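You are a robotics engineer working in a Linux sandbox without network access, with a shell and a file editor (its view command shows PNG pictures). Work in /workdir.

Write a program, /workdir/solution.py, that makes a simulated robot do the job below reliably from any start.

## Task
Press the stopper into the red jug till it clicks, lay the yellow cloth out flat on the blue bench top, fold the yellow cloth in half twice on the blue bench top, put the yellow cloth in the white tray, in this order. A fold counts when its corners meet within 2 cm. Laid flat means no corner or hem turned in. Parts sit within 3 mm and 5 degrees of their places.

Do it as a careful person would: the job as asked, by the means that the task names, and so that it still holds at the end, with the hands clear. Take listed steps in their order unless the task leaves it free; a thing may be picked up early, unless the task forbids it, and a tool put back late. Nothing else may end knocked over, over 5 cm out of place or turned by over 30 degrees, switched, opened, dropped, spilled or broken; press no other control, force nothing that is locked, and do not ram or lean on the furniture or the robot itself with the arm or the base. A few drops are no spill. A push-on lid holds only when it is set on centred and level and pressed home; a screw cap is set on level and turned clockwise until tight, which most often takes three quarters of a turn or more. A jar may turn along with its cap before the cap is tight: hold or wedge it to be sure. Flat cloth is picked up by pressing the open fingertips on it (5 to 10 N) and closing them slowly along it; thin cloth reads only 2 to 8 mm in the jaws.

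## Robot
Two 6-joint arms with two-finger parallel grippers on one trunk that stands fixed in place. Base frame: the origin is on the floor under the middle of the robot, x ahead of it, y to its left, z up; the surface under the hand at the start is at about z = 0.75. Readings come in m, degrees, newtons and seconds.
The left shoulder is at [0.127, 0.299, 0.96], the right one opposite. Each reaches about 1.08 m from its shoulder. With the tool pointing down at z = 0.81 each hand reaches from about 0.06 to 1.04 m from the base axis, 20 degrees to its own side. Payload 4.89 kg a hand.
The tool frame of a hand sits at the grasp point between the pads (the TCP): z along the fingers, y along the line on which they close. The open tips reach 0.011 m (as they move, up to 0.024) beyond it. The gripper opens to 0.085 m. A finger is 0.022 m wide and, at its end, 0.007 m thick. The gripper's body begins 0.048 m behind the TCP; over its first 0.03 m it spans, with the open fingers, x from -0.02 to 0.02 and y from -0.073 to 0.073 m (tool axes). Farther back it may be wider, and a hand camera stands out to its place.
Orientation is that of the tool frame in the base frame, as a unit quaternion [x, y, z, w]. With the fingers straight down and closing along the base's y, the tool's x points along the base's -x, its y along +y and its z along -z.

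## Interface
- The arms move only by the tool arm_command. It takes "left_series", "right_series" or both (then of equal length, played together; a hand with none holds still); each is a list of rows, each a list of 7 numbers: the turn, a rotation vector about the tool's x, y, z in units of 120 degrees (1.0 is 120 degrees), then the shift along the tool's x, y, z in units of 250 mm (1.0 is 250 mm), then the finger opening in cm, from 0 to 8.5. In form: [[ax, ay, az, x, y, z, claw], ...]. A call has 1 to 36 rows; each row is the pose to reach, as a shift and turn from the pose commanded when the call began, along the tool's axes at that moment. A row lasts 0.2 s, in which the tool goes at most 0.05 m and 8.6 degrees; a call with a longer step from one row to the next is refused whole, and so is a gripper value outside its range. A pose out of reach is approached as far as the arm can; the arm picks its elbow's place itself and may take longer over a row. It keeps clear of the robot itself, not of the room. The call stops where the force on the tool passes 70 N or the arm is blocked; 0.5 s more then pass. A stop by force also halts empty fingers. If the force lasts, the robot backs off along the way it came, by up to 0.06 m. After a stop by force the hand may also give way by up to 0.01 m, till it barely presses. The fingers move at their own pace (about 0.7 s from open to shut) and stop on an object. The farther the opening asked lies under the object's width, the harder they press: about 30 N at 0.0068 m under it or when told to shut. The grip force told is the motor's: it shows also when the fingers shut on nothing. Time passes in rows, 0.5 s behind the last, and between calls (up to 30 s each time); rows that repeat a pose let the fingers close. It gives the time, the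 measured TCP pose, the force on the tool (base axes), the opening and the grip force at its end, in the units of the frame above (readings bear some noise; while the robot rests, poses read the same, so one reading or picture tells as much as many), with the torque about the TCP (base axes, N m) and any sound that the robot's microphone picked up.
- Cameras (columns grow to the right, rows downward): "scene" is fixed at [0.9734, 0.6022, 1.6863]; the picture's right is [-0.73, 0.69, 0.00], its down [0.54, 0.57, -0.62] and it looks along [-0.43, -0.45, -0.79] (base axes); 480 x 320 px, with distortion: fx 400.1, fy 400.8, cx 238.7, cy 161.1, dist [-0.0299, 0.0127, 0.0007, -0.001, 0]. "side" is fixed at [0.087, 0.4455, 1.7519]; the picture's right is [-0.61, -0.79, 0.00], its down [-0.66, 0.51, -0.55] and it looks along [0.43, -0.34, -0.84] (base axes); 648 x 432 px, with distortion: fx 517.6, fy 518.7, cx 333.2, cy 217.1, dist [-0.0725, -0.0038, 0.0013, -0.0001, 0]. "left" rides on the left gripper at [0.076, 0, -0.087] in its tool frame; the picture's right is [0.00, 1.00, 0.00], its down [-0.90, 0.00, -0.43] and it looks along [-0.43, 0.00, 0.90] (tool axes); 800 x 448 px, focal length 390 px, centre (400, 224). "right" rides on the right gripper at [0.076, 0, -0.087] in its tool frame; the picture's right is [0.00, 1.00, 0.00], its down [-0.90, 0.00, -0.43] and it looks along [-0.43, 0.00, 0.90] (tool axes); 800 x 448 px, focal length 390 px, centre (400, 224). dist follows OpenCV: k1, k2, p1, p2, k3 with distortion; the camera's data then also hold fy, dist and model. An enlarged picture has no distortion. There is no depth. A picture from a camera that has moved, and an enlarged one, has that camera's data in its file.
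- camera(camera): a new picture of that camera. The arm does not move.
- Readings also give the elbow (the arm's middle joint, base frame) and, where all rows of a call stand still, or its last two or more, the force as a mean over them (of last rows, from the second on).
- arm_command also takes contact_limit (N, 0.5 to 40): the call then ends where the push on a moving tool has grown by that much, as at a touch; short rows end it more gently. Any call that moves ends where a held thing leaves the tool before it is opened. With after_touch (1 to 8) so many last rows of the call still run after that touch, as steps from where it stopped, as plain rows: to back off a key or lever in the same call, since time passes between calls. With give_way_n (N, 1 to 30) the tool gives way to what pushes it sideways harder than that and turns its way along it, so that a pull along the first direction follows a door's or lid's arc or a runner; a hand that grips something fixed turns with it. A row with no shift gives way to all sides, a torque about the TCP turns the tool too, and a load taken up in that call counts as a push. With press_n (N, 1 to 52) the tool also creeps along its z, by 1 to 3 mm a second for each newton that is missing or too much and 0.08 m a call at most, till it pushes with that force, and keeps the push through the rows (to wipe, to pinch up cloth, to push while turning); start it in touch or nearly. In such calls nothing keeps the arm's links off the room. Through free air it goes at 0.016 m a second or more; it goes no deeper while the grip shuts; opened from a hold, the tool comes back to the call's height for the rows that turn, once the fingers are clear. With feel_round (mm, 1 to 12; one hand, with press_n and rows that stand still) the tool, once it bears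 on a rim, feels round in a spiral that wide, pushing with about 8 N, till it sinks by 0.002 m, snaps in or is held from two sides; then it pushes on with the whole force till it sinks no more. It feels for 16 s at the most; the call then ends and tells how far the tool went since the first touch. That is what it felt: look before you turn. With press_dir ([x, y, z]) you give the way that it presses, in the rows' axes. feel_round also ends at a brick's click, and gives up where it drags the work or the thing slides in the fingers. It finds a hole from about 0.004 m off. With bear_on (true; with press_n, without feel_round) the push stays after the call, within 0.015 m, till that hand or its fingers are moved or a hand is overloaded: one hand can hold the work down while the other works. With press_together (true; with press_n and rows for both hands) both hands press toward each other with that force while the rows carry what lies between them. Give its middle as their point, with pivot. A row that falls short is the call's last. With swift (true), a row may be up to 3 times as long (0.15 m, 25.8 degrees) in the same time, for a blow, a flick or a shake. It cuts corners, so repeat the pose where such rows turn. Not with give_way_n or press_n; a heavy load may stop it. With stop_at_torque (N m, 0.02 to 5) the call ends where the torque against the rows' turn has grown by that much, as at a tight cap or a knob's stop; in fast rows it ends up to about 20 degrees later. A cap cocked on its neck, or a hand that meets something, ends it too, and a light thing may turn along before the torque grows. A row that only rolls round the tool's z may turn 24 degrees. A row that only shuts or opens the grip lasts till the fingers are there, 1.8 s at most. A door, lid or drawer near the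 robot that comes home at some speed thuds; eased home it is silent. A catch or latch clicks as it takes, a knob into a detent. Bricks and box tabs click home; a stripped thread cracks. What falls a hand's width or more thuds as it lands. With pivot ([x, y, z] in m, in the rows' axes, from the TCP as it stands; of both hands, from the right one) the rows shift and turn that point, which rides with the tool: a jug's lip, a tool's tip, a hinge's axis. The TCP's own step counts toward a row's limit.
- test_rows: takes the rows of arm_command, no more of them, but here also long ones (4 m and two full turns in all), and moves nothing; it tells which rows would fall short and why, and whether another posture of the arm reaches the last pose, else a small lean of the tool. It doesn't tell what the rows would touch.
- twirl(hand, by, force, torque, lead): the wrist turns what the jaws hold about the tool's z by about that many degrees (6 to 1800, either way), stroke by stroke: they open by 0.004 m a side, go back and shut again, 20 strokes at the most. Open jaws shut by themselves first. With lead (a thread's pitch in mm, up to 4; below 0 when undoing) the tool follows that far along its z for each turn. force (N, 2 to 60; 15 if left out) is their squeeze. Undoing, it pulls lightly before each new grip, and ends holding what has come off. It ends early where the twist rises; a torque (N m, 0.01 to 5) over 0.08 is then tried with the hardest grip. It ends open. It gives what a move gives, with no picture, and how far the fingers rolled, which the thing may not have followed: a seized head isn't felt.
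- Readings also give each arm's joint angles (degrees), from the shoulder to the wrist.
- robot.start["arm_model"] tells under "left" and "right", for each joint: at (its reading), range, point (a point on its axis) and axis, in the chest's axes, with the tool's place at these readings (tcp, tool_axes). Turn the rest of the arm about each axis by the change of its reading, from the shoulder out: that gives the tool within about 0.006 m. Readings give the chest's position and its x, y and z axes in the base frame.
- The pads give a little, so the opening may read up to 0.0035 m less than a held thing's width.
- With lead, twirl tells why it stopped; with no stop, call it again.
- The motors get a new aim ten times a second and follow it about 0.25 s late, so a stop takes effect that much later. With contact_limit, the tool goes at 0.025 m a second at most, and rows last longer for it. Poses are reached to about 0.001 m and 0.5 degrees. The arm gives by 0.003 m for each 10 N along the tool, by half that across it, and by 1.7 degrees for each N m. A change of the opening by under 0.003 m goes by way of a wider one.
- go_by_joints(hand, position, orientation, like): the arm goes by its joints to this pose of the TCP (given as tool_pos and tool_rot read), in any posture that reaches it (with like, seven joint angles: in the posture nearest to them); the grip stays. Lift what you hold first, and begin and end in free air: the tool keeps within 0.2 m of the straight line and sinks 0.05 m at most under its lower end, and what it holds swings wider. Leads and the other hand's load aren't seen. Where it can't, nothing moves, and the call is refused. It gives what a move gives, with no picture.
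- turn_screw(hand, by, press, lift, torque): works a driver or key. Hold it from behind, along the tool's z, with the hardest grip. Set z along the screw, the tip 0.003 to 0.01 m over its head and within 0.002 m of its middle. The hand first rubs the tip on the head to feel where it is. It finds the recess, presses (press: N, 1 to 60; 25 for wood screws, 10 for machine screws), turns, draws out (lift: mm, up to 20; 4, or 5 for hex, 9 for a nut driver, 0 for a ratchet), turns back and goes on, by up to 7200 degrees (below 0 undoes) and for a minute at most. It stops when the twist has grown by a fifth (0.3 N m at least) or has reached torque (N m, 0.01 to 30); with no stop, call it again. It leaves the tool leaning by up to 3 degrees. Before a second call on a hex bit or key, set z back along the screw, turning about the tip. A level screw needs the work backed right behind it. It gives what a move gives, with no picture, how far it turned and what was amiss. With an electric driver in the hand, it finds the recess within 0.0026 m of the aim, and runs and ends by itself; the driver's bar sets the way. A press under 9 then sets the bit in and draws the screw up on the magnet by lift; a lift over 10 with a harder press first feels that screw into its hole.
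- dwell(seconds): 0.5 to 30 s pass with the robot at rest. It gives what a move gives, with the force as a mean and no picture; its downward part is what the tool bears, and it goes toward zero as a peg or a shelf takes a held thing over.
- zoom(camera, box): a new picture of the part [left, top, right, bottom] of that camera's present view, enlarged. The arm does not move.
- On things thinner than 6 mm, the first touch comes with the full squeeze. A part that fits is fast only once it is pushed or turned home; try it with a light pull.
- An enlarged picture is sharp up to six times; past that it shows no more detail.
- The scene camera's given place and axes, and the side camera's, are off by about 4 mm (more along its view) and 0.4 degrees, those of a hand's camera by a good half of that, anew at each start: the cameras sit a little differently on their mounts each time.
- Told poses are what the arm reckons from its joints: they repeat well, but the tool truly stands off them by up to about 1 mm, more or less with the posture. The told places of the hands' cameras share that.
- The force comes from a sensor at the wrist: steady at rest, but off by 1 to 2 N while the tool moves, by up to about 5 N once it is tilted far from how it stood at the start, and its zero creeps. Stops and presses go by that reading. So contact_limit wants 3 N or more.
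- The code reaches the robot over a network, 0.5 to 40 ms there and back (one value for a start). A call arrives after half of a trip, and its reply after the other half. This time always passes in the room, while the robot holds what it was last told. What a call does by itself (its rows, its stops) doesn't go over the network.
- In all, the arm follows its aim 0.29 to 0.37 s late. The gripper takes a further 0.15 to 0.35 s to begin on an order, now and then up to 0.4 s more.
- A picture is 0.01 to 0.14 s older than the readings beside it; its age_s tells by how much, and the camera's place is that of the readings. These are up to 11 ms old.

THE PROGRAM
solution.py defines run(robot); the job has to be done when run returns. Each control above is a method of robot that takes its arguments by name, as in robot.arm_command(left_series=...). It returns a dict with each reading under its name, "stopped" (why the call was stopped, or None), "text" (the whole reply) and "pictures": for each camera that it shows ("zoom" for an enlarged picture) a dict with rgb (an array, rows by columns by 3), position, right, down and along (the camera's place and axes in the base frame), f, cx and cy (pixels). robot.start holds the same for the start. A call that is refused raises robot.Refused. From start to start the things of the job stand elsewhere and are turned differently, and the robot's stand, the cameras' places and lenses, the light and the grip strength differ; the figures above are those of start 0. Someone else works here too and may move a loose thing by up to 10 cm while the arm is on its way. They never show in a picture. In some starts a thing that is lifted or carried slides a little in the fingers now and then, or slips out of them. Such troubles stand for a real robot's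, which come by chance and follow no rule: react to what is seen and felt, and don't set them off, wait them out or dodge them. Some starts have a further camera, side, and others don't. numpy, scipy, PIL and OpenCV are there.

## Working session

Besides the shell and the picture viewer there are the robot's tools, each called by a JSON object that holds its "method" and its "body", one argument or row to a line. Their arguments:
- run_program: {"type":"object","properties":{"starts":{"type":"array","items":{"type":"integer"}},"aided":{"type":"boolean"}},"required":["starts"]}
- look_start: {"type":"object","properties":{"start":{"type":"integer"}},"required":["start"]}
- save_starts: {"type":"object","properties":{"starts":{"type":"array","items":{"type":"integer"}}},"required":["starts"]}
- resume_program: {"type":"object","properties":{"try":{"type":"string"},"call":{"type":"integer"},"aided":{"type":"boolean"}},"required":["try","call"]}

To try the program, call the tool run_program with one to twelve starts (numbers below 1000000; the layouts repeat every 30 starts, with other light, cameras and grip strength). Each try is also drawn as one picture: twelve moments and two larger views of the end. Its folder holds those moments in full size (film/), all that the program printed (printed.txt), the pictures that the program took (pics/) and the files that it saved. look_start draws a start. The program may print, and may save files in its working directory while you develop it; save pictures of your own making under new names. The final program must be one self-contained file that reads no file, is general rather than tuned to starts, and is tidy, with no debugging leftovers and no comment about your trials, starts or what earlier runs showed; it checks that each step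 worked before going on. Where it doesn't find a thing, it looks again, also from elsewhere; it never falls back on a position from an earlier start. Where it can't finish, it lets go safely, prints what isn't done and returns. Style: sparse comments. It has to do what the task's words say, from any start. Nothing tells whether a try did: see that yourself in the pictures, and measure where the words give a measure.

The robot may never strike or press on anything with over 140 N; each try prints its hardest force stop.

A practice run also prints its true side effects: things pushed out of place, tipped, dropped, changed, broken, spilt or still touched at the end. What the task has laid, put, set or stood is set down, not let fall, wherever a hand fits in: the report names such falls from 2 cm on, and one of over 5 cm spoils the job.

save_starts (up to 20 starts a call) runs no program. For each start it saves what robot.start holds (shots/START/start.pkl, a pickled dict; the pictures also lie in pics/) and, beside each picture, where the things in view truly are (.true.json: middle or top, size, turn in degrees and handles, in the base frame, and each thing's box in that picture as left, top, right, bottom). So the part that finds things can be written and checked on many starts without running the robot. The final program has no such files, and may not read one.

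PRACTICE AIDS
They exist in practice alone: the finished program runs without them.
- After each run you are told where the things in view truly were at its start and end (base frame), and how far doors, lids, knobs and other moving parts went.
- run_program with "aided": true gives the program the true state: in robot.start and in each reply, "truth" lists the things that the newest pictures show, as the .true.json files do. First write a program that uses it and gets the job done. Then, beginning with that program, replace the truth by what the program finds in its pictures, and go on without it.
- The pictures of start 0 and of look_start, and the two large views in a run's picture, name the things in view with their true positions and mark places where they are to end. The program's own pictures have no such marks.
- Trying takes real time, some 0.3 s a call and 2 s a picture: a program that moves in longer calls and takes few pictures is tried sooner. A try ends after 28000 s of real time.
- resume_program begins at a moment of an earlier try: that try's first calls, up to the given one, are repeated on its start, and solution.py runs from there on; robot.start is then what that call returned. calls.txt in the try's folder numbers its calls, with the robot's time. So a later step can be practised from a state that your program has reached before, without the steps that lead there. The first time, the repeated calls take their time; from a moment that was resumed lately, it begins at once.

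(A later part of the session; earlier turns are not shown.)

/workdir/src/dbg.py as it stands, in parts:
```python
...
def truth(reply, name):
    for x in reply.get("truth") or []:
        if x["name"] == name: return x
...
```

{"method": "run_program", "body": {
  "starts": [60,31,63,68,70,76],
  "aided": true
}}

```text
start 60: the program ran to its end; ended at 53 s after 39 calls; force stops 0; side effects: none; picture: runs/007_start60/film.png
truly, at the start (base frame, m): small red jug middle [0.506, 0.297, 0.842], turned -24.0 degrees; small black stopper middle [0.536, 0.52, 0.77], turned 71.0 degrees; yellow cloth middle [0.77, 0.302, 0.77], its own corners [[0.662, 0.349, 0.751], [0.74, 0.239, 0.751], [0.785, 0.164, 0.751], [0.836, 0.409, 0.753]], 33% lying open; blue bench top top [0.725, 0.03, 0.75], turned -90.0 degrees; tray top [0.595, -0.29, 0.754], turned -90.0 degrees
truly, at the end (base frame, m): small red jug middle [0.424, 0.576, 0.842], turned -23.0 degrees; small black stopper middle [0.434, 0.571, 0.931], turned 71.0 degrees; yellow cloth middle [0.77, 0.302, 0.77], its own corners [[0.662, 0.349, 0.751], [0.74, 0.239, 0.751], [0.785, 0.164, 0.751], [0.836, 0.409, 0.753]], 33% lying open; blue bench top top [0.725, 0.03, 0.75], turned -90.0 degrees; tray top [0.595, -0.29, 0.754], turned -90.0 degrees; white tray middle [0.595, -0.29, 0.766], turned -90.0 degrees; yellow dust cap middle [0.46, 0.92, 0.758], turned -90.0 degrees

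start 31: the program crashed; ended at 6 s after 5 calls; force stops 0; side effects: none; picture: runs/007_start31/film.png
truly, at the start (base frame, m): small red jug middle [0.47, 0.28, 0.842], turned -116.0 degrees; small black stopper middle [0.397, 0.396, 0.77], turned -97.0 degrees; yellow cloth middle [0.699, 0.327, 0.771], its own corners [[0.634, 0.38, 0.762], [0.683, 0.253, 0.751], [0.653, 0.251, 0.784], [0.736, 0.457, 0.751]], 25% lying open; blue bench top top [0.675, 0.03, 0.75], turned -90.0 degrees; tray top [0.545, -0.29, 0.754], turned -90.0 degrees; white tray middle [0.545, -0.29, 0.766], turned -90.0 degrees
truly, at the end (base frame, m): small red jug middle [0.47, 0.28, 0.842], turned -116.0 degrees; small black stopper middle [0.397, 0.396, 0.77], turned -97.0 degrees; yellow cloth middle [0.699, 0.327, 0.771], its own corners [[0.634, 0.38, 0.762], [0.683, 0.253, 0.751], [0.653, 0.251, 0.784], [0.736, 0.457, 0.751]], 25% lying open; blue bench top top [0.675, 0.03, 0.75], turned -90.0 degrees; tray top [0.545, -0.29, 0.754], turned -90.0 degrees; white tray middle [0.545, -0.29, 0.766], turned -90.0 degrees
Traceback (most recent call last):
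  File "solution.py", line 639, in run
    b.locate_jug()
    ~~~~~~~~~~~~^^
  File "solution.py", line 522, in locate_jug
    second = self.over_jug(self.pos(hand)[:2] + 2 * (mouth - self.pos(hand)[:2]), 90)
  File "solution.py", line 502, in over_jug
    self.travel({self.HAND: (at(xy, JUG_TOP + 0.08), yaw, 8.5)})
    ~~~~~~~~~~~^^^^^^^^^^^^^^^^^^^^^^^^^^^^^^^^^^^^^^^^^^^^^^^^^
  File "solution.py", line 440, in travel
    raise Unsafe("no clear way for the arm")
<run_path>.Unsafe: no clear way for the arm

start 63: the program ran to its end; ended at 76 s after 39 calls; force stops 0; side effects: none; picture: runs/007_start63/film.png
truly, at the start (base frame, m): small red jug middle [0.672, 0.066, 0.842], turned 89.0 degrees; small black stopper middle [0.701, 0.323, 0.77], turned -100.0 degrees; yellow cloth middle [0.805, 0.139, 0.772], its own corners [[0.71, 0.2, 0.751], [0.759, 0.05, 0.751], [0.747, 0.107, 0.787], [0.841, 0.222, 0.75]], 26% lying open; blue bench top top [0.825, -0.07, 0.75], turned -90.0 degrees; tray top [0.695, -0.39, 0.754], turned -90.0 degrees; white tray middle [0.695, -0.39, 0.766], turned -90.0 degrees
truly, at the end (base frame, m): small red jug middle [0.546, 0.457, 0.842], turned 90.0 degrees; small black stopper middle [0.546, 0.469, 0.931], turned -100.0 degrees; yellow cloth middle [0.805, 0.139, 0.772], its own corners [[0.71, 0.2, 0.751], [0.759, 0.05, 0.751], [0.747, 0.107, 0.787], [0.841, 0.222, 0.75]], 26% lying open; blue bench top top [0.825, -0.07, 0.75], turned -90.0 degrees; tray top [0.695, -0.39, 0.754], turned -90.0 degrees; white tray middle [0.695, -0.39, 0.766], turned -90.0 degrees; yellow dust cap middle [0.56, 0.82, 0.758], turned -90.0 degrees

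start 68: the program ran to its end; ended at 62 s after 47 calls; force stops 0; side effects: none; picture: runs/007_start68/film.png
truly, at the start (base frame, m): small red jug middle [0.782, 0.146, 0.842], turned -175.0 degrees; small black stopper middle [0.782, 0.469, 0.77], turned 87.0 degrees; yellow cloth middle [0.901, 0.272, 0.77], its own corners [[0.805, 0.299, 0.753], [0.844, 0.18, 0.769], [0.933, 0.147, 0.751], [0.923, 0.368, 0.751]], 31% lying open; blue bench top top [0.875, 0.03, 0.75], turned -90.0 degrees; tray top [0.745, -0.29, 0.754], turned -90.0 degrees; white tray middle [0.745, -0.29, 0.766], turned -90.0 degrees
truly, at the end (base frame, m): small red jug middle [0.606, 0.572, 0.842], turned -175.0 degrees; small black stopper middle [0.595, 0.571, 0.931], turned 84.0 degrees; yellow cloth middle [0.901, 0.272, 0.77], its own corners [[0.805, 0.299, 0.753], [0.844, 0.18, 0.769], [0.933, 0.147, 0.751], [0.923, 0.368, 0.751]], 31% lying open; blue bench top top [0.875, 0.03, 0.75], turned -90.0 degrees; tray top [0.745, -0.29, 0.754], turned -90.0 degrees; white tray middle [0.745, -0.29, 0.766], turned -90.0 degrees; yellow dust cap middle [0.61, 0.92, 0.758], turned -90.0 degrees

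start 70: the program ran to its end; ended at 70 s after 39 calls; force stops 0; side effects: none; picture: runs/007_start70/film.png
truly, at the start (base frame, m): small red jug middle [0.387, 0.04, 0.842], turned -145.0 degrees; small black stopper middle [0.505, 0.129, 0.77], turned 48.0 degrees; yellow cloth middle [0.722, 0.178, 0.77], its own corners [[0.624, 0.197, 0.759], [0.664, 0.112, 0.751], [0.753, 0.042, 0.751], [0.742, 0.261, 0.751]], 31% lying open; blue bench top top [0.675, -0.12, 0.75], turned -90.0 degrees; tray top [0.545, -0.44, 0.754], turned -90.0 degrees; white tray middle [0.545, -0.44, 0.766], turned -90.0 degrees
truly, at the end (base frame, m): small red jug middle [0.404, 0.422, 0.842], turned -146.0 degrees; small black stopper middle [0.394, 0.415, 0.931], turned 50.0 degrees; yellow cloth middle [0.722, 0.178, 0.77], its own corners [[0.624, 0.197, 0.759], [0.664, 0.112, 0.751], [0.753, 0.042, 0.751], [0.742, 0.261, 0.751]], 31% lying open; blue bench top top [0.675, -0.12, 0.75], turned -90.0 degrees; tray top [0.545, -0.44, 0.754], turned -90.0 degrees; white tray middle [0.545, -0.44, 0.766], turned -90.0 degrees; yellow dust cap middle [0.41, 0.77, 0.758], turned -90.0 degrees

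start 76: the program ran to its end; ended at 73 s after 39 calls; force stops 0; side effects: none; picture: runs/007_start76/film.png
truly, at the start (base frame, m): small red jug middle [0.525, 0.279, 0.842], turned 145.0 degrees; small black stopper middle [0.503, 0.412, 0.77], turned 169.0 degrees; yellow cloth middle [0.703, 0.271, 0.769], its own corners [[0.608, 0.301, 0.773], [0.67, 0.209, 0.751], [0.713, 0.127, 0.751], [0.728, 0.355, 0.751]], 33% lying open; blue bench top top [0.725, -0.02, 0.75], turned -90.0 degrees; tray top [0.595, -0.34, 0.754], turned -90.0 degrees; white tray middle [0.595, -0.34, 0.766], turned -90.0 degrees
truly, at the end (base frame, m): small red jug middle [0.455, 0.508, 0.842], turned 146.0 degrees; small black stopper middle [0.445, 0.514, 0.931], turned 168.0 degrees; yellow cloth middle [0.703, 0.271, 0.769], its own corners [[0.608, 0.301, 0.773], [0.67, 0.209, 0.751], [0.713, 0.127, 0.751], [0.728, 0.355, 0.751]], 33% lying open; blue bench top top [0.725, -0.02, 0.75], turned -90.0 degrees; tray top [0.595, -0.34, 0.754], turned -90.0 degrees; white tray middle [0.595, -0.34, 0.766], turned -90.0 degrees
```

```bash
cd /workdir; cat runs/007_start60/log.txt | cut -c1-260; for s in 63 68 70 76; do echo == $s; grep -E "^\[|click|sound" runs/007_start$s/log.txt | cut -c1-330| tail -n +2; done; cat runs/007_start31/log.txt | tail -3
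```

```text
      c1 t2.1 {} l:7 p[0.6399 0.2702 1.2002] a[ -0. -22.   0.] f[-0.1 -0.7  0. ] g0.0851 0.0 r:7 p[ 0.6395 -0.1398  1.2003] a[  0. -22.   0.] f[-0.7  0.4  1.4] g0.0851 0.0 
      c2 camera {'camera': 'left'}
      c3 camera {'camera': 'right'}
[2.1 3s c3] [[ 0.37  -0.585]
 [ 1.08   0.64 ]] (array([ 0.59 , -0.295]), array([0.12, 0.12]), 0.0, np.False_)
      c4 t6.1 {} l:15 p[0.5191 0.2624 1.0298] a[-90.  -0.  -0.] f[ 0.1 -0.3  0. ] g0.0851 0.0 r:15 p[ 0.4803 -0.2602  1.1002] a[-0. -0. -0.] f[0.2 0.6 0.9] g0.0851 0.1 
      c5 camera {'camera': 'left'}
      c6 t12.1 {} l:26 p[0.5132 0.3216 1.0303] a[90.  0.  0.] f[-0.3 -1.1  0.2] g0.0851 0.1 
      c7 camera {'camera': 'left'}
[12.1 13s c7] jug [0.5168 0.2929] 156.0 [ 0.0011 -0.0005] [0.538 0.523]
      c8 t14.7 {} l:9 p[0.5381 0.523  0.8705] a[90.  0. -0.] f[-0.1 -0.6 -0.1] g0.0752 0.1 
      c9 camera {'camera': 'left'}
      c10 t16.2 {} l:4 p[0.5367 0.5217 0.7922] a[90. -0.  0.] f[-0.8  0.3  0.3] g0.0752 0.0 
      c11 camera {'camera': 'left'}
[16.2 17s c11] at stopper [0.0005 0.0055] 0.958427369594574
      c12 t17.7 {} l:1 p[0.5366 0.5218 0.7919] a[90. -0.  0.] f[-0.6  0.2  0.1] g0.0479 17.7 
      c13 t20.9 {} l:13 p[0.5174 0.2917 1.0038] a[90. -0.  0.] f[-0.7 -0.1 -0.7] g0.0479 17.6 
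[20.9 22s c13] over 0.0479
      c14 camera {'camera': 'left'}
      c15 t22.0 {} l:2 p[0.5161 0.2933 0.9667] a[90. -0.  0.] f[-0.6 -0.6  0.1] g0.0475 17.4 
      c16 t23.7 {'contact_limit': 4} l:13 p[0.5175 0.2936 0.9552] a[90.  0. -0.] f[-1.3 -0.5  1. ] g0.0475 17.9 ["stopped in row 6 (left hand): the force on the tool changed by as much as was asked; the commanded pose now lies on the row's line, as far along a
[23.7 25s c16] touch [ 0.0007  0.0007 -0.0037]
      c17 t26.0 {'press_n': 30, 'give_way_n': 2} l:8 p[0.5164 0.2938 0.9549] a[90.  1. -0.] f[-2.6  1.  28.3] g0.0479 18.2 
[26.0 29s c17] give [-0.0004  0.0009 -0.004 ]
      c18 camera {'camera': 'left'}
      c19 t27.7 {} l:1 p[0.5173 0.2947 0.9549] a[90.  1. -0.] f[-0.1 -0.7  0. ] g0.0657 0.0 
      c20 t29.7 {} l:2 p[0.5149 0.2917 0.9829] a[90. -0.  0.] f[-0.4 -0.2 -0.4] g0.0 17.4 
      c21 camera {'camera': 'left'}
      c22 t31.2 {'contact_limit': 4} l:9 p[0.516  0.2922 0.975 ] a[90. -0.  0.] f[-0.8 -0.8  0.9] g0.0 11.9 ['heard: snap', "stopped in row 4 (left hand): the force on the tool changed by as much as was asked; the commanded pose now lies on the row's line, as 
[31.2 34s c22] top 0.975
      c23 t32.8 {'press_n': 20} l:5 p[0.5163 0.2923 0.9749] a[90. -0.  0.] f[-1.6 -0.9 19.8] g0.0 12.6 
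[32.8 36s c23] press 20 0.9749
      c24 t34.4 {'press_n': 35} l:5 p[0.5164 0.292  0.9748] a[90.  0.  0.] f[-2.8 -0.3 34.9] g0.0 12.1 
[34.4 37s c24] press 35 0.9748
      c25 t36.1 {'press_n': 50} l:5 p[0.5174 0.292  0.9749] a[90.  0.  0.] f[-6.1  0.2 51.8] g0.0 12.2 
[36.1 39s c25] press 50 0.9749
      c26 t37.1 {} l:2 p[0.5151 0.2932 1.0082] a[90. -0. -0.] f[-0.8 -0.5 -0.5] g0.0851 0.0 
      c27 camera {'camera': 'left'}
[37.1 41s c27] done
      c28 t41.4 {} l:18 p[0.5174 0.2935 1.0297] a[-24.  -0.   0.] f[-0.7 -0.7 -0.3] g0.0851 0.0 
      c29 camera {'camera': 'left'}
      c30 t43.5 {} l:7 p[0.5168 0.2921 0.925 ] a[-24.  -0.   0.] f[-0.8 -0.4  0. ] g0.0851 0.0 
      c31 camera {'camera': 'left'}
      c32 t45.0 {} l:1 p[0.5168 0.2923 0.9252] a[-24.  -0.   0.] f[-0.9 -0.3  0. ] g0.0574 21.4 
[45.0 48s c32] jug grip
      c33 t46.2 {} l:3 p[0.5164 0.2921 0.9326] a[-24.  -0.   0.] f[-0.5 -0.8 -3.3] g0.0574 22.0 
[46.2 49s c33] jug up
      c34 camera {'camera': 'left'}
      c35 t49.5 {} l:13 p[0.4348 0.5707 0.9334] a[-24.  -0.   0.] f[-0.3 -1.  -3.1] g0.0547 21.6 
[49.5 53s c35] jug there
      c36 t50.6 {'contact_limit': 4} l:5 p[0.4349 0.5707 0.9314] a[-24.  -0.   0.] f[-0.3 -0.8 -2.8] g0.0547 21.6 ["stopped in row 3 (left hand): the force on the tool changed by as much as was asked; the commanded pose now lies on the row's line, as far along
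[50.6 55s c36] jug down 0.006399999999999961
      c37 t51.8 {} l:1 p[0.4355 0.5712 0.9315] a[-24.  -0.   0.] f[-0.6 -0.9 -0.3] g0.0851 0.0 
      c38 t53.1 {} l:3 p[0.4355 0.5698 1.0299] a[-24.  -0.   0.] f[-0.9 -0.8 -0.2] g0.0851 0.1 
      c39 camera {'camera': 'left'}
[53.1 57s c39] jug left
== 63
[12.2 12s c7] jug [0.6716 0.0784] 270.0 [0.0026 0.001 ] [0.6985 0.327 ]
[16.5 17s c11] at stopper [-0.001   0.0055] 0.9662973880767822
[22.1 21s c13] over 0.0473
[25.0 26s c16] touch [ 0.0004 -0.0007 -0.0033]
[42.3 63s c17] feel [ 0.0015 -0.0005 -0.0035]
[48.3 70s c22] top 0.9754
[50.0 72s c23] press 20 0.9753
[51.7 74s c24] press 35 0.9751
[53.4 76s c25] press 50 0.9751
[54.5 79s c27] done
[66.2 91s c32] jug grip
[67.5 93s c33] jug up
[72.0 99s c35] jug there
[73.3 101s c36] jug down 0.0050000000000000044
[75.9 104s c39] jug left
== 68
[18.2 20s c16] jug [0.7713 0.1445] 6.0 [0.0038 0.0019] [0.7825 0.4745]
[23.1 25s c20] at stopper [-0.002  0.006] 0.9706818461418152
[29.0 30s c22] over 0.0477
[32.1 34s c25] touch [-0.0003 -0.0002 -0.0042]
[37.5 39s c30] top 0.9748
[39.2 41s c31] press 20 0.9747
[40.9 43s c32] press 35 0.9746
[42.6 44s c33] press 50 0.9745
[43.8 47s c35] done
[51.0 53s c40] jug grip
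[52.3 54s c41] jug up
[57.3 61s c43] jug there
[59.1 63s c44] jug down 0.00029999999999996696
[61.9 65s c47] jug left
== 70
[12.3 13s c7] jug [0.3776 0.0328] 38.0 [-0.      0.0009] [0.5025 0.128 ]
[16.2 17s c11] at stopper [0.    0.002] 0.9535676836967468
[21.5 21s c13] over 0.0479
[24.4 24s c16] touch [ 0.0002 -0.0002 -0.0035]
[41.7 45s c17] feel [ 0.0001  0.0005 -0.0038]
[47.5 52s c22] top 0.9749
[49.2 54s c23] press 20 0.9748
[50.9 56s c24] press 35 0.9748
[52.5 58s c25] press 50 0.9748
[54.3 61s c27] done
[61.1 67s c32] jug grip
[62.5 68s c33] jug up
[66.0 73s c35] jug there
[67.7 75s c36] jug down 0.0
[70.4 78s c39] jug left
== 76
[12.8 12s c7] jug [0.5146 0.285 ] 326.0 [0.0005 0.0008] [0.5035 0.412 ]
[20.1 19s c11] at stopper [ 0.0025 -0.0015] 0.9243994355201721
[25.3 23s c13] over 0.0474
[28.2 26s c16] touch [ 0.0004  0.0002 -0.0038]
[45.5 48s c17] feel [ 0.0002 -0.0001 -0.004 ]
[51.5 54s c22] top 0.9749
[53.2 56s c23] press 20 0.9748
[54.9 58s c24] press 35 0.9749
[56.6 60s c25] press 50 0.9748
[58.4 62s c27] done
[64.4 68s c32] jug grip
[65.7 69s c33] jug up
[68.7 74s c35] jug there
[70.3 76s c36] jug down 0.0
[72.9 78s c39] jug left
 [ 1.03   0.64 ]] (array([ 0.545, -0.292]), array([0.117, 0.117]), 0.0, np.True_)
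      c4 t6.4 {} l:15 p[0.4733 0.2482 1.0294] a[-90.  -0.  -0.] f[-0.3 -0.3 -0.4] g0.0851 0.1 r:15 p[ 0.4803 -0.2596  1.1005] a[-0. -0. -0.] f[ 0.3  0.9 -0.2] g0.0851 0.1 
      c5 camera {'camera': 'left'}
```

```bash
cd /workdir; for s in 60 63 68 70 76; do echo == $s; grep -E "heard" runs/007_start$s/log.txt | cut -c1-200;  python3 - <<EOF
import json
last=None
for l in open('runs/007_start$s/truth.jsonl'):
    d=json.loads(l); T={t['name']:t for t in d['truth']}
    s=T.get('small black stopper'); j=T.get('small red jug')
    if s and s['centre'][2]>0.8:
        cur=(s['centre'],s['foot_top_z'],s['tilt'],j and j['centre'],j and j['tilt'])
        if cur!=last: print(d['call'],cur)
        last=cur
EOF
done; grep -E "feel_round" runs/007_start63/log.txt | cut -c1-400
```

```text
== 60
      c22 t31.2 {'contact_limit': 4} l:9 p[0.516  0.2922 0.975 ] a[90. -0.  0.] f[-0.8 -0.8  0.9] g0.0 11.9 ['heard: snap', "stopped in row 4 (left hand): the force on the tool changed by as much as w
13 ([0.518, 0.29, 0.982], [0.961, 1.003], 1, [0.506, 0.297, 0.842], 0)
15 ([0.516, 0.292, 0.945], [0.924, 0.966], 1, [0.506, 0.297, 0.842], 0)
16 ([0.518, 0.292, 0.934], [0.913, 0.955], 1, [0.506, 0.297, 0.842], 0)
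17 ([0.517, 0.292, 0.934], [0.912, 0.955], 2, [0.506, 0.297, 0.842], 0)
19 ([0.517, 0.293, 0.932], [0.911, 0.952], 0, [0.506, 0.297, 0.842], 0)
22 ([0.517, 0.293, 0.931], [0.91, 0.951], 0, [0.506, 0.297, 0.842], 0)
24 ([0.517, 0.292, 0.931], [0.91, 0.951], 0, [0.506, 0.297, 0.842], 0)
25 ([0.518, 0.292, 0.931], [0.91, 0.951], 0, [0.507, 0.297, 0.842], 0)
26 ([0.517, 0.293, 0.931], [0.91, 0.951], 0, [0.506, 0.297, 0.842], 0)
32 ([0.517, 0.292, 0.931], [0.91, 0.951], 0, [0.506, 0.297, 0.842], 0)
33 ([0.516, 0.292, 0.938], [0.918, 0.959], 0, [0.506, 0.297, 0.85], 0)
35 ([0.435, 0.571, 0.932], [0.912, 0.953], 0, [0.424, 0.576, 0.844], 0)
36 ([0.435, 0.571, 0.931], [0.91, 0.951], 0, [0.424, 0.576, 0.842], 0)
37 ([0.434, 0.571, 0.931], [0.91, 0.951], 0, [0.424, 0.576, 0.842], 0)
== 63
      c22 t48.3 {'contact_limit': 4} l:11 p[0.6712 0.0782 0.9754] a[91.  0.  0.] f[0.1 0.  1.2] g0.0 15.7 ['heard: snap', "stopped in row 7 (left hand): the force on the tool changed by as much as was
13 ([0.672, 0.078, 0.983], [0.962, 1.004], 1, [0.672, 0.066, 0.842], 0)
15 ([0.671, 0.078, 0.945], [0.924, 0.966], 1, [0.672, 0.066, 0.842], 0)
16 ([0.672, 0.078, 0.934], [0.914, 0.955], 1, [0.672, 0.066, 0.842], 0)
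17 ([0.673, 0.078, 0.934], [0.914, 0.955], 1, [0.673, 0.066, 0.842], 0)
19 ([0.672, 0.077, 0.932], [0.911, 0.952], 0, [0.672, 0.066, 0.842], 0)
22 ([0.672, 0.077, 0.931], [0.91, 0.951], 0, [0.672, 0.066, 0.842], 0)
23 ([0.673, 0.077, 0.931], [0.91, 0.951], 0, [0.672, 0.065, 0.842], 0)
24 ([0.673, 0.077, 0.931], [0.91, 0.951], 0, [0.673, 0.065, 0.842], 0)
26 ([0.672, 0.077, 0.931], [0.91, 0.951], 0, [0.672, 0.065, 0.842], 0)
32 ([0.671, 0.077, 0.931], [0.91, 0.951], 0, [0.672, 0.066, 0.842], 0)
33 ([0.671, 0.077, 0.936], [0.916, 0.957], 0, [0.672, 0.066, 0.848], 0)
35 ([0.545, 0.469, 0.935], [0.914, 0.955], 0, [0.546, 0.457, 0.846], 0)
36 ([0.546, 0.469, 0.931], [0.91, 0.951], 0, [0.546, 0.457, 0.842], 0)
== 68
      c30 t37.5 {'contact_limit': 4} l:12 p[0.7713 0.144  0.9748] a[90.  0. -0.] f[-0.3 -0.4  1.1] g0.0 27.7 ['heard: snap', "stopped in row 8 (left hand): the force on the tool changed by as much as 
22 ([0.773, 0.147, 0.983], [0.962, 1.004], 1, [0.782, 0.146, 0.842], 0)
24 ([0.772, 0.147, 0.946], [0.925, 0.967], 1, [0.782, 0.146, 0.842], 0)
25 ([0.771, 0.146, 0.934], [0.913, 0.955], 0, [0.783, 0.147, 0.842], 0)
27 ([0.771, 0.145, 0.932], [0.911, 0.952], 0, [0.782, 0.146, 0.842], 0)
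30 ([0.771, 0.145, 0.931], [0.91, 0.951], 0, [0.782, 0.147, 0.842], 0)
31 ([0.771, 0.145, 0.931], [0.91, 0.951], 0, [0.783, 0.146, 0.842], 0)
33 ([0.772, 0.145, 0.931], [0.91, 0.951], 0, [0.783, 0.146, 0.842], 0)
34 ([0.771, 0.145, 0.931], [0.91, 0.951], 0, [0.783, 0.146, 0.842], 0)
40 ([0.771, 0.144, 0.931], [0.91, 0.951], 0, [0.783, 0.146, 0.842], 0)
41 ([0.771, 0.144, 0.938], [0.918, 0.959], 0, [0.782, 0.146, 0.85], 0)
43 ([0.594, 0.57, 0.94], [0.919, 0.961], 1, [0.606, 0.572, 0.851], 1)
44 ([0.595, 0.57, 0.931], [0.91, 0.952], 1, [0.606, 0.572, 0.842], 1)
45 ([0.595, 0.571, 0.931], [0.91, 0.951], 0, [0.606, 0.572, 0.842], 0)
== 70
      c22 t47.5 {'contact_limit': 4} l:11 p[0.3775 0.0327 0.9749] a[90.  0. -0.] f[-0.3 -0.1  1.4] g0.0 32.8 ['heard: snap', "stopped in row 7 (left hand): the force on the tool changed by as much as 
13 ([0.378, 0.032, 0.983], [0.962, 1.004], 1, [0.387, 0.04, 0.842], 0)
15 ([0.377, 0.032, 0.945], [0.924, 0.966], 1, [0.387, 0.04, 0.842], 0)
16 ([0.378, 0.032, 0.934], [0.913, 0.955], 1, [0.387, 0.039, 0.842], 0)
17 ([0.378, 0.033, 0.934], [0.913, 0.954], 0, [0.387, 0.039, 0.842], 0)
18 ([0.378, 0.032, 0.934], [0.913, 0.954], 0, [0.387, 0.039, 0.842], 0)
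19 ([0.377, 0.033, 0.932], [0.911, 0.952], 0, [0.387, 0.04, 0.842], 0)
22 ([0.377, 0.033, 0.931], [0.91, 0.951], 0, [0.387, 0.04, 0.842], 0)
23 ([0.378, 0.033, 0.931], [0.91, 0.951], 0, [0.387, 0.04, 0.842], 0)
24 ([0.378, 0.033, 0.931], [0.91, 0.951], 0, [0.387, 0.039, 0.842], 0)
25 ([0.378, 0.032, 0.931], [0.91, 0.951], 0, [0.388, 0.039, 0.842], 0)
26 ([0.378, 0.033, 0.931], [0.91, 0.951], 0, [0.387, 0.04, 0.842], 0)
32 ([0.378, 0.032, 0.931], [0.91, 0.951], 0, [0.387, 0.039, 0.842], 0)
33 ([0.378, 0.033, 0.939], [0.918, 0.959], 0, [0.387, 0.039, 0.85], 0)
35 ([0.395, 0.415, 0.94], [0.919, 0.96], 0, [0.404, 0.422, 0.851], 0)
36 ([0.395, 0.415, 0.931], [0.91, 0.951], 0, [0.404, 0.422, 0.842], 0)
37 ([0.394, 0.415, 0.931], [0.91, 0.951], 0, [0.404, 0.422, 0.842], 0)
== 76
      c22 t51.5 {'contact_limit': 4} l:11 p[0.514  0.2844 0.9749] a[-45.   0.   0.] f[-0.7  0.7  1.6] g0.0 22.7 ['heard: snap', "stopped in row 7 (left hand): the force on the tool changed by as much 
13 ([0.516, 0.284, 0.982], [0.962, 1.003], 1, [0.525, 0.279, 0.842], 0)
15 ([0.515, 0.285, 0.946], [0.925, 0.966], 1, [0.525, 0.279, 0.842], 0)
16 ([0.516, 0.285, 0.934], [0.913, 0.955], 1, [0.525, 0.279, 0.842], 0)
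17 ([0.515, 0.284, 0.934], [0.913, 0.954], 1, [0.525, 0.278, 0.842], 0)
19 ([0.515, 0.285, 0.932], [0.911, 0.952], 0, [0.525, 0.278, 0.842], 0)
22 ([0.516, 0.285, 0.931], [0.91, 0.951], 0, [0.525, 0.278, 0.842], 0)
24 ([0.516, 0.285, 0.931], [0.91, 0.951], 0, [0.526, 0.278, 0.842], 0)
25 ([0.517, 0.285, 0.931], [0.91, 0.951], 0, [0.526, 0.278, 0.842], 0)
26 ([0.516, 0.285, 0.931], [0.91, 0.951], 0, [0.525, 0.278, 0.842], 0)
32 ([0.516, 0.285, 0.931], [0.91, 0.951], 0, [0.525, 0.279, 0.842], 0)
33 ([0.515, 0.285, 0.938], [0.918, 0.959], 0, [0.524, 0.278, 0.85], 0)
35 ([0.445, 0.515, 0.938], [0.918, 0.959], 0, [0.455, 0.508, 0.85], 0)
36 ([0.445, 0.514, 0.931], [0.91, 0.951], 0, [0.455, 0.508, 0.842], 0)
      c17 t42.3 {'press_n': 30, 'feel_round': 4} l:6 p[0.6731 0.0779 0.9553] a[91. -0. -0.] f[-2.6 -0.3  6.3] g0.0473 24.8 ['the left tool went since the first touch: [0.0009, 0.0002, 0.0001]']
```

```bash
cd /workdir && ls && wc -l src/* && cat mk.sh && cat src/base.py src/see.py
```

```text
__pycache__
fake.py
lib.py
mk.sh
pics
runs
shots
site0.py
solution.py
src
start0
t1.py
v
   52 src/arm.py
   81 src/base.py
  163 src/body.py
   29 src/dbg.py
   12 src/e1.py
  162 src/jug.py
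  145 src/see.py
  644 total
cd /workdir; cat src/base.py src/see.py src/arm.py src/body.py src/jug.py "$@" > solution.py; python3 -m py_compile solution.py; date
import numpy as np
import cv2
from scipy import ndimage, optimize
from scipy.spatial.transform import Rotation, Slerp

HANDS = ("left", "right")
UP = np.array([0.0, 0.0, 1.0])


def unit(v):
    v = np.asarray(v, float)
    return v / max(np.linalg.norm(v), 1e-12)


def down(yaw=0.0, pitch=0.0, roll=0.0):
    """Fingers down; at yaw 0 they close along y. Pitch leans the tips ahead, roll leans them left."""
    return Rotation.from_euler("YXZ", [-pitch, roll, yaw], degrees=True) * Rotation.from_quat([0, 1, 0, 0])


def angles(rot):
    pitch, roll, yaw = (rot * down().inv()).as_euler("YXZ", degrees=True)
    return np.array([yaw, -pitch, roll])


def heading(deg):
    return np.array([np.cos(np.radians(deg)), np.sin(np.radians(deg))])


def turned(v, deg):
    return np.asarray(v) @ np.array([heading(deg), heading(deg + 90)])


def bearing(v):
    return float(np.degrees(np.arctan2(v[1], v[0])))


def wrap(deg, period=360):
    return (deg + period / 2) % period - period / 2


def at(xy, z):
    return np.array([xy[0], xy[1], z], float)


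def norm(v):
    return np.linalg.norm(v, axis=-1)


class Cam:
    def __init__(self, pic, on_hand=False):
        self.on_hand = on_hand
        self.rgb = np.ascontiguousarray(pic["rgb"])
        self.pos = np.array(pic["position"], float)
        self.R = np.array([pic["right"], pic["down"], pic["along"]], float)
        self.K = np.array([[pic["f"], 0, pic["cx"]], [0, pic.get("fy") or pic["f"], pic["cy"]], [0, 0, 1.0]])
        dist = pic.get("dist")
        self.dist = np.zeros(5) if dist is None else np.array(dist, float)
        self.h, self.w = self.rgb.shape[:2]

    def project(self, pts):
        q = (np.asarray(pts, float) - self.pos) @ self.R.T
        z = np.maximum(q[..., 2], 1e-6)
        x, y = np.clip(q[..., 0] / z, -2, 2), np.clip(q[..., 1] / z, -2, 2)
        k1, k2, p1, p2, k3 = self.dist
        r2 = x * x + y * y
        s = 1 + r2 * (k1 + r2 * (k2 + r2 * k3))
        xd = x * s + 2 * p1 * x * y + p2 * (r2 + 2 * x * x)
        yd = y * s + p1 * (r2 + 2 * y * y) + 2 * p2 * x * y
        return np.stack([xd * self.K[0, 0] + self.K[0, 2] - 0.5, yd * self.K[1, 1] + self.K[1, 2] - 0.5], -1)

    def rays(self, px):
        px = np.asarray(px, float)
        n = cv2.undistortPoints(px.reshape(-1, 1, 2) + 0.5, self.K, self.dist).reshape(-1, 2)
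        d = np.c_[n, np.ones(len(n))] @ self.R
        return (d / np.linalg.norm(d, axis=1, keepdims=True)).reshape(px.shape[:-1] + (3,))

    def on_plane(self, px, z):
        d = self.rays(px)
        return self.pos + d * ((z - self.pos[2]) / d[..., 2])[..., None]




BENCH_Z = 0.75
MOUTH_Z = BENCH_Z + 0.167
JUG_TOP = BENCH_Z + 0.2
STOPPER_R = 0.024
STOPPER_H = 0.041
TRAY_RIM = BENCH_Z + 0.032


class Map:
    """A picture seen from straight above on a level plane: rows run along x, columns along y."""

    def __init__(self, cam, middle, half, res, z=BENCH_Z):
        half = np.broadcast_to(half, 2)
        self.res, self.z, self.cam = res, z, cam
        self.origin = np.asarray(middle[:2], float) - half
        self.xy = self.place(np.moveaxis(np.indices(np.round(2 * half / res).astype(int) + 1), 0, -1))
        pts = np.dstack([self.xy, np.full(self.xy.shape[:2], z)])
        px = cam.project(pts).astype(np.float32)
        u, v = px[..., 0], px[..., 1]
        self.seen = (u > 1) & (u < cam.w - 2) & (v > 1) & (v < cam.h - 2) & ((pts - cam.pos) @ cam.R[2] > 0.02)
        if cam.on_hand:
            side = np.abs(u - cam.K[0, 2]) / cam.K[0, 0]
            self.seen &= (side < 0.31) | ((v - cam.K[1, 2]) / cam.K[1, 1] < np.clip(side - 0.39, 0.11, 0.41))
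        smooth = cv2.GaussianBlur(cam.rgb.astype(np.float32), (0, 0), 0.7)
        self.rgb = cv2.remap(smooth, u, v, cv2.INTER_LINEAR, borderMode=cv2.BORDER_REPLICATE)
        r, g, b = np.moveaxis(self.rgb, -1, 0)
        self.light = self.rgb.max(-1)
        top = self.light + 8
        self.blue = (b - np.maximum(r, 0.75 * g)) / top
        self.red = (r - np.maximum(g, b)) / top
        self.yellow = (np.minimum(r, 1.25 * g) - np.maximum(b, 1.6 * (g - r))) / top * (g < 1.25 * r)

    def place(self, cell):
        return self.origin + np.asarray(cell) * self.res

    def cell(self, xy):
        return (np.asarray(xy)[..., :2] - self.origin) / self.res

    def ring(self, values, inner, outer):
        n = int(np.ceil(outer / self.res)) + 1
        r = np.hypot(*np.mgrid[-n:n + 1, -n:n + 1])
        kernel = np.clip(outer / self.res - r + 0.5, 0, 1) * np.clip(r - inner / self.res + 0.5, 0, 1)
        kernel = (kernel / kernel.sum()).astype(np.float32)
        weight = cv2.filter2D(self.seen.astype(np.float32), -1, kernel, borderType=cv2.BORDER_CONSTANT)
        total = cv2.filter2D((values * self.seen).astype(np.float32), -1, kernel, borderType=cv2.BORDER_CONSTANT)
        return np.where(weight > 0.8, total / np.maximum(weight, 0.1), np.nan)

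    def peak(self, score):
        score = np.nan_to_num(score, nan=-9)
        cell = np.unravel_index(score.argmax(), score.shape)
        return self.place(cell), float(score[cell])


def largest(mask):
    labels, n = ndimage.label(mask)
    return labels == 1 + np.bincount(labels.ravel())[1:].argmax() if n else mask


def opened(mask, cells):
    kernel = cv2.getStructuringElement(cv2.MORPH_ELLIPSE, (cells, cells))
    return cv2.morphologyEx(mask.astype(np.uint8), cv2.MORPH_OPEN, kernel) > 0


def inside(xy, box, margin=0.0):
    return ((xy >= box[0] + margin) & (xy <= box[1] - margin)).all(-1)


def find_bench(cams):
    """The lower and upper corner of the blue top, as far as it is seen."""
    maps = [Map(c, (0.75, 0), (0.65, 0.95), 0.005) for c in cams]
    seen = np.any([m.seen for m in maps], 0)
    blue = largest(opened(np.any([m.seen & (m.blue > 0.14) & (m.light > 25) for m in maps], 0), 3))
    if blue.sum() < 4000:
        return None
    span = [slice(None), slice(None)]
    for axis in (0, 1, 0, 1):
        cut = tuple(slice(None) if a == axis else span[a] for a in (0, 1))
        count = blue[cut].sum(1 - axis)
        run = np.flatnonzero(largest((count > 0.12 * seen[cut].sum(1 - axis)) & (count > 6)))
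        span[axis] = slice(run[0], run[-1] + 1)
    return maps[0].place([[s.start for s in span], [s.stop - 1 for s in span]])


def find_tray(cam, bench):
    """Middle, half size and turn of the tray's rim, and whether all of it is in view."""
    m = Map(cam, bench.mean(0), (bench[1] - bench[0]) / 2 + 0.03, 0.002, TRAY_RIM)
    pale = (m.light - m.rgb.min(-1) < 0.24 * m.light) & (m.blue < 0.16) & m.seen
    if not pale.any():
        return None
    pale &= m.light > 0.4 * np.percentile(m.light[m.seen], 98)
    pale &= inside(cam.pos[:2] + (m.xy - cam.pos[:2]) * (cam.pos[2] - BENCH_Z) / (cam.pos[2] - TRAY_RIM), bench, 0.012)
    pale = largest(opened(ndimage.binary_fill_holes(pale), 7))
    if pale.sum() * m.res ** 2 < 0.015:
        return None
    middle, size, turn = cv2.minAreaRect(np.argwhere(pale).astype(np.float32))
    if abs(wrap(turn, 180)) > 45:
        size = size[::-1]
    whole = m.seen[ndimage.binary_dilation(pale, iterations=4)].all()
    return m.place(middle), np.array(size) * m.res / 2, wrap(turn, 90), whole


def find_red(cam, bench):
    m = Map(cam, bench.mean(0), (bench[1] - bench[0]) / 2 + 0.08, 0.004, BENCH_Z + 0.13)
    red = largest(opened((m.red > 0.3) & (m.yellow < 0.2) & m.seen, 2))
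    return (m.xy[red].mean(0), red.sum() * m.res ** 2) if red.sum() * m.res ** 2 > 0.0007 else None


def find_mouth(cam, near, reach=0.13):
    score = 0
    for half, res in ((reach + 0.03, 0.001), (0.028, 0.00025)):
        m = Map(cam, near, half, res, MOUTH_Z)
        red = np.clip(m.red, 0, 0.5) / 0.5
        if res > 0.0005:
            near, score = m.peak(m.ring(red, 0.016, 0.024) - m.ring(red, 0, 0.014))
        else:
            near, _ = m.peak(m.ring(red, 0.0152, 0.0172) - m.ring(red, 0.0128, 0.0148))
    return near if score > 0.5 else None


def find_stopper(cam, near, reach, foot=BENCH_Z, bench=None):
    """Where a colourless disc of the stopper's size stands out, and how clearly."""
    score = 0
    for half, res in ((np.asarray(reach) + 0.04, 0.002), (0.04, 0.0005)):
        m = Map(cam, near, half, res, foot + 0.034)
        colour = np.clip((np.maximum(m.blue, np.maximum(m.red, m.yellow)) - 0.08) / 0.2, 0, 1) * np.clip(m.light / 45, 0, 1)
        if res > 0.001:
            contrast = m.ring(colour, STOPPER_R + 0.005, STOPPER_R + 0.013) - m.ring(colour, 0, STOPPER_R - 0.002)
            near, score = m.peak(contrast if bench is None else np.where(inside(m.xy, bench), contrast, -1))
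        else:
            near, _ = m.peak(m.ring(colour, STOPPER_R, STOPPER_R + 0.003) - m.ring(colour, STOPPER_R - 0.003, STOPPER_R))
    return near, score


def find_handle(cams, axis):
    """The bearing of the jug's handle, from views on opposite sides."""
    turns = np.arange(0, 360, 2.0)
    total = np.zeros(len(turns))
    for radius, z, weight in ((0.036, 0.175, 1), (0.042, 0.172, 1), (0.05, 0.168, 2), (0.056, 0.162, 2)):
        maps = [Map(c, axis, 0.07, 0.001, BENCH_Z + z) for c in cams]
        red = np.min([np.clip(m.red / 0.4, 0, 1) for m in maps], 0)
        line = ndimage.map_coordinates(red, maps[0].cell(axis + radius * heading(turns).T).T, order=1)
        total += weight * line + (np.roll(line, len(turns) // 2) * 0.5 if weight == 1 else 0)
    return float(turns[ndimage.gaussian_filter1d(total, 5, mode="wrap").argmax()])
```

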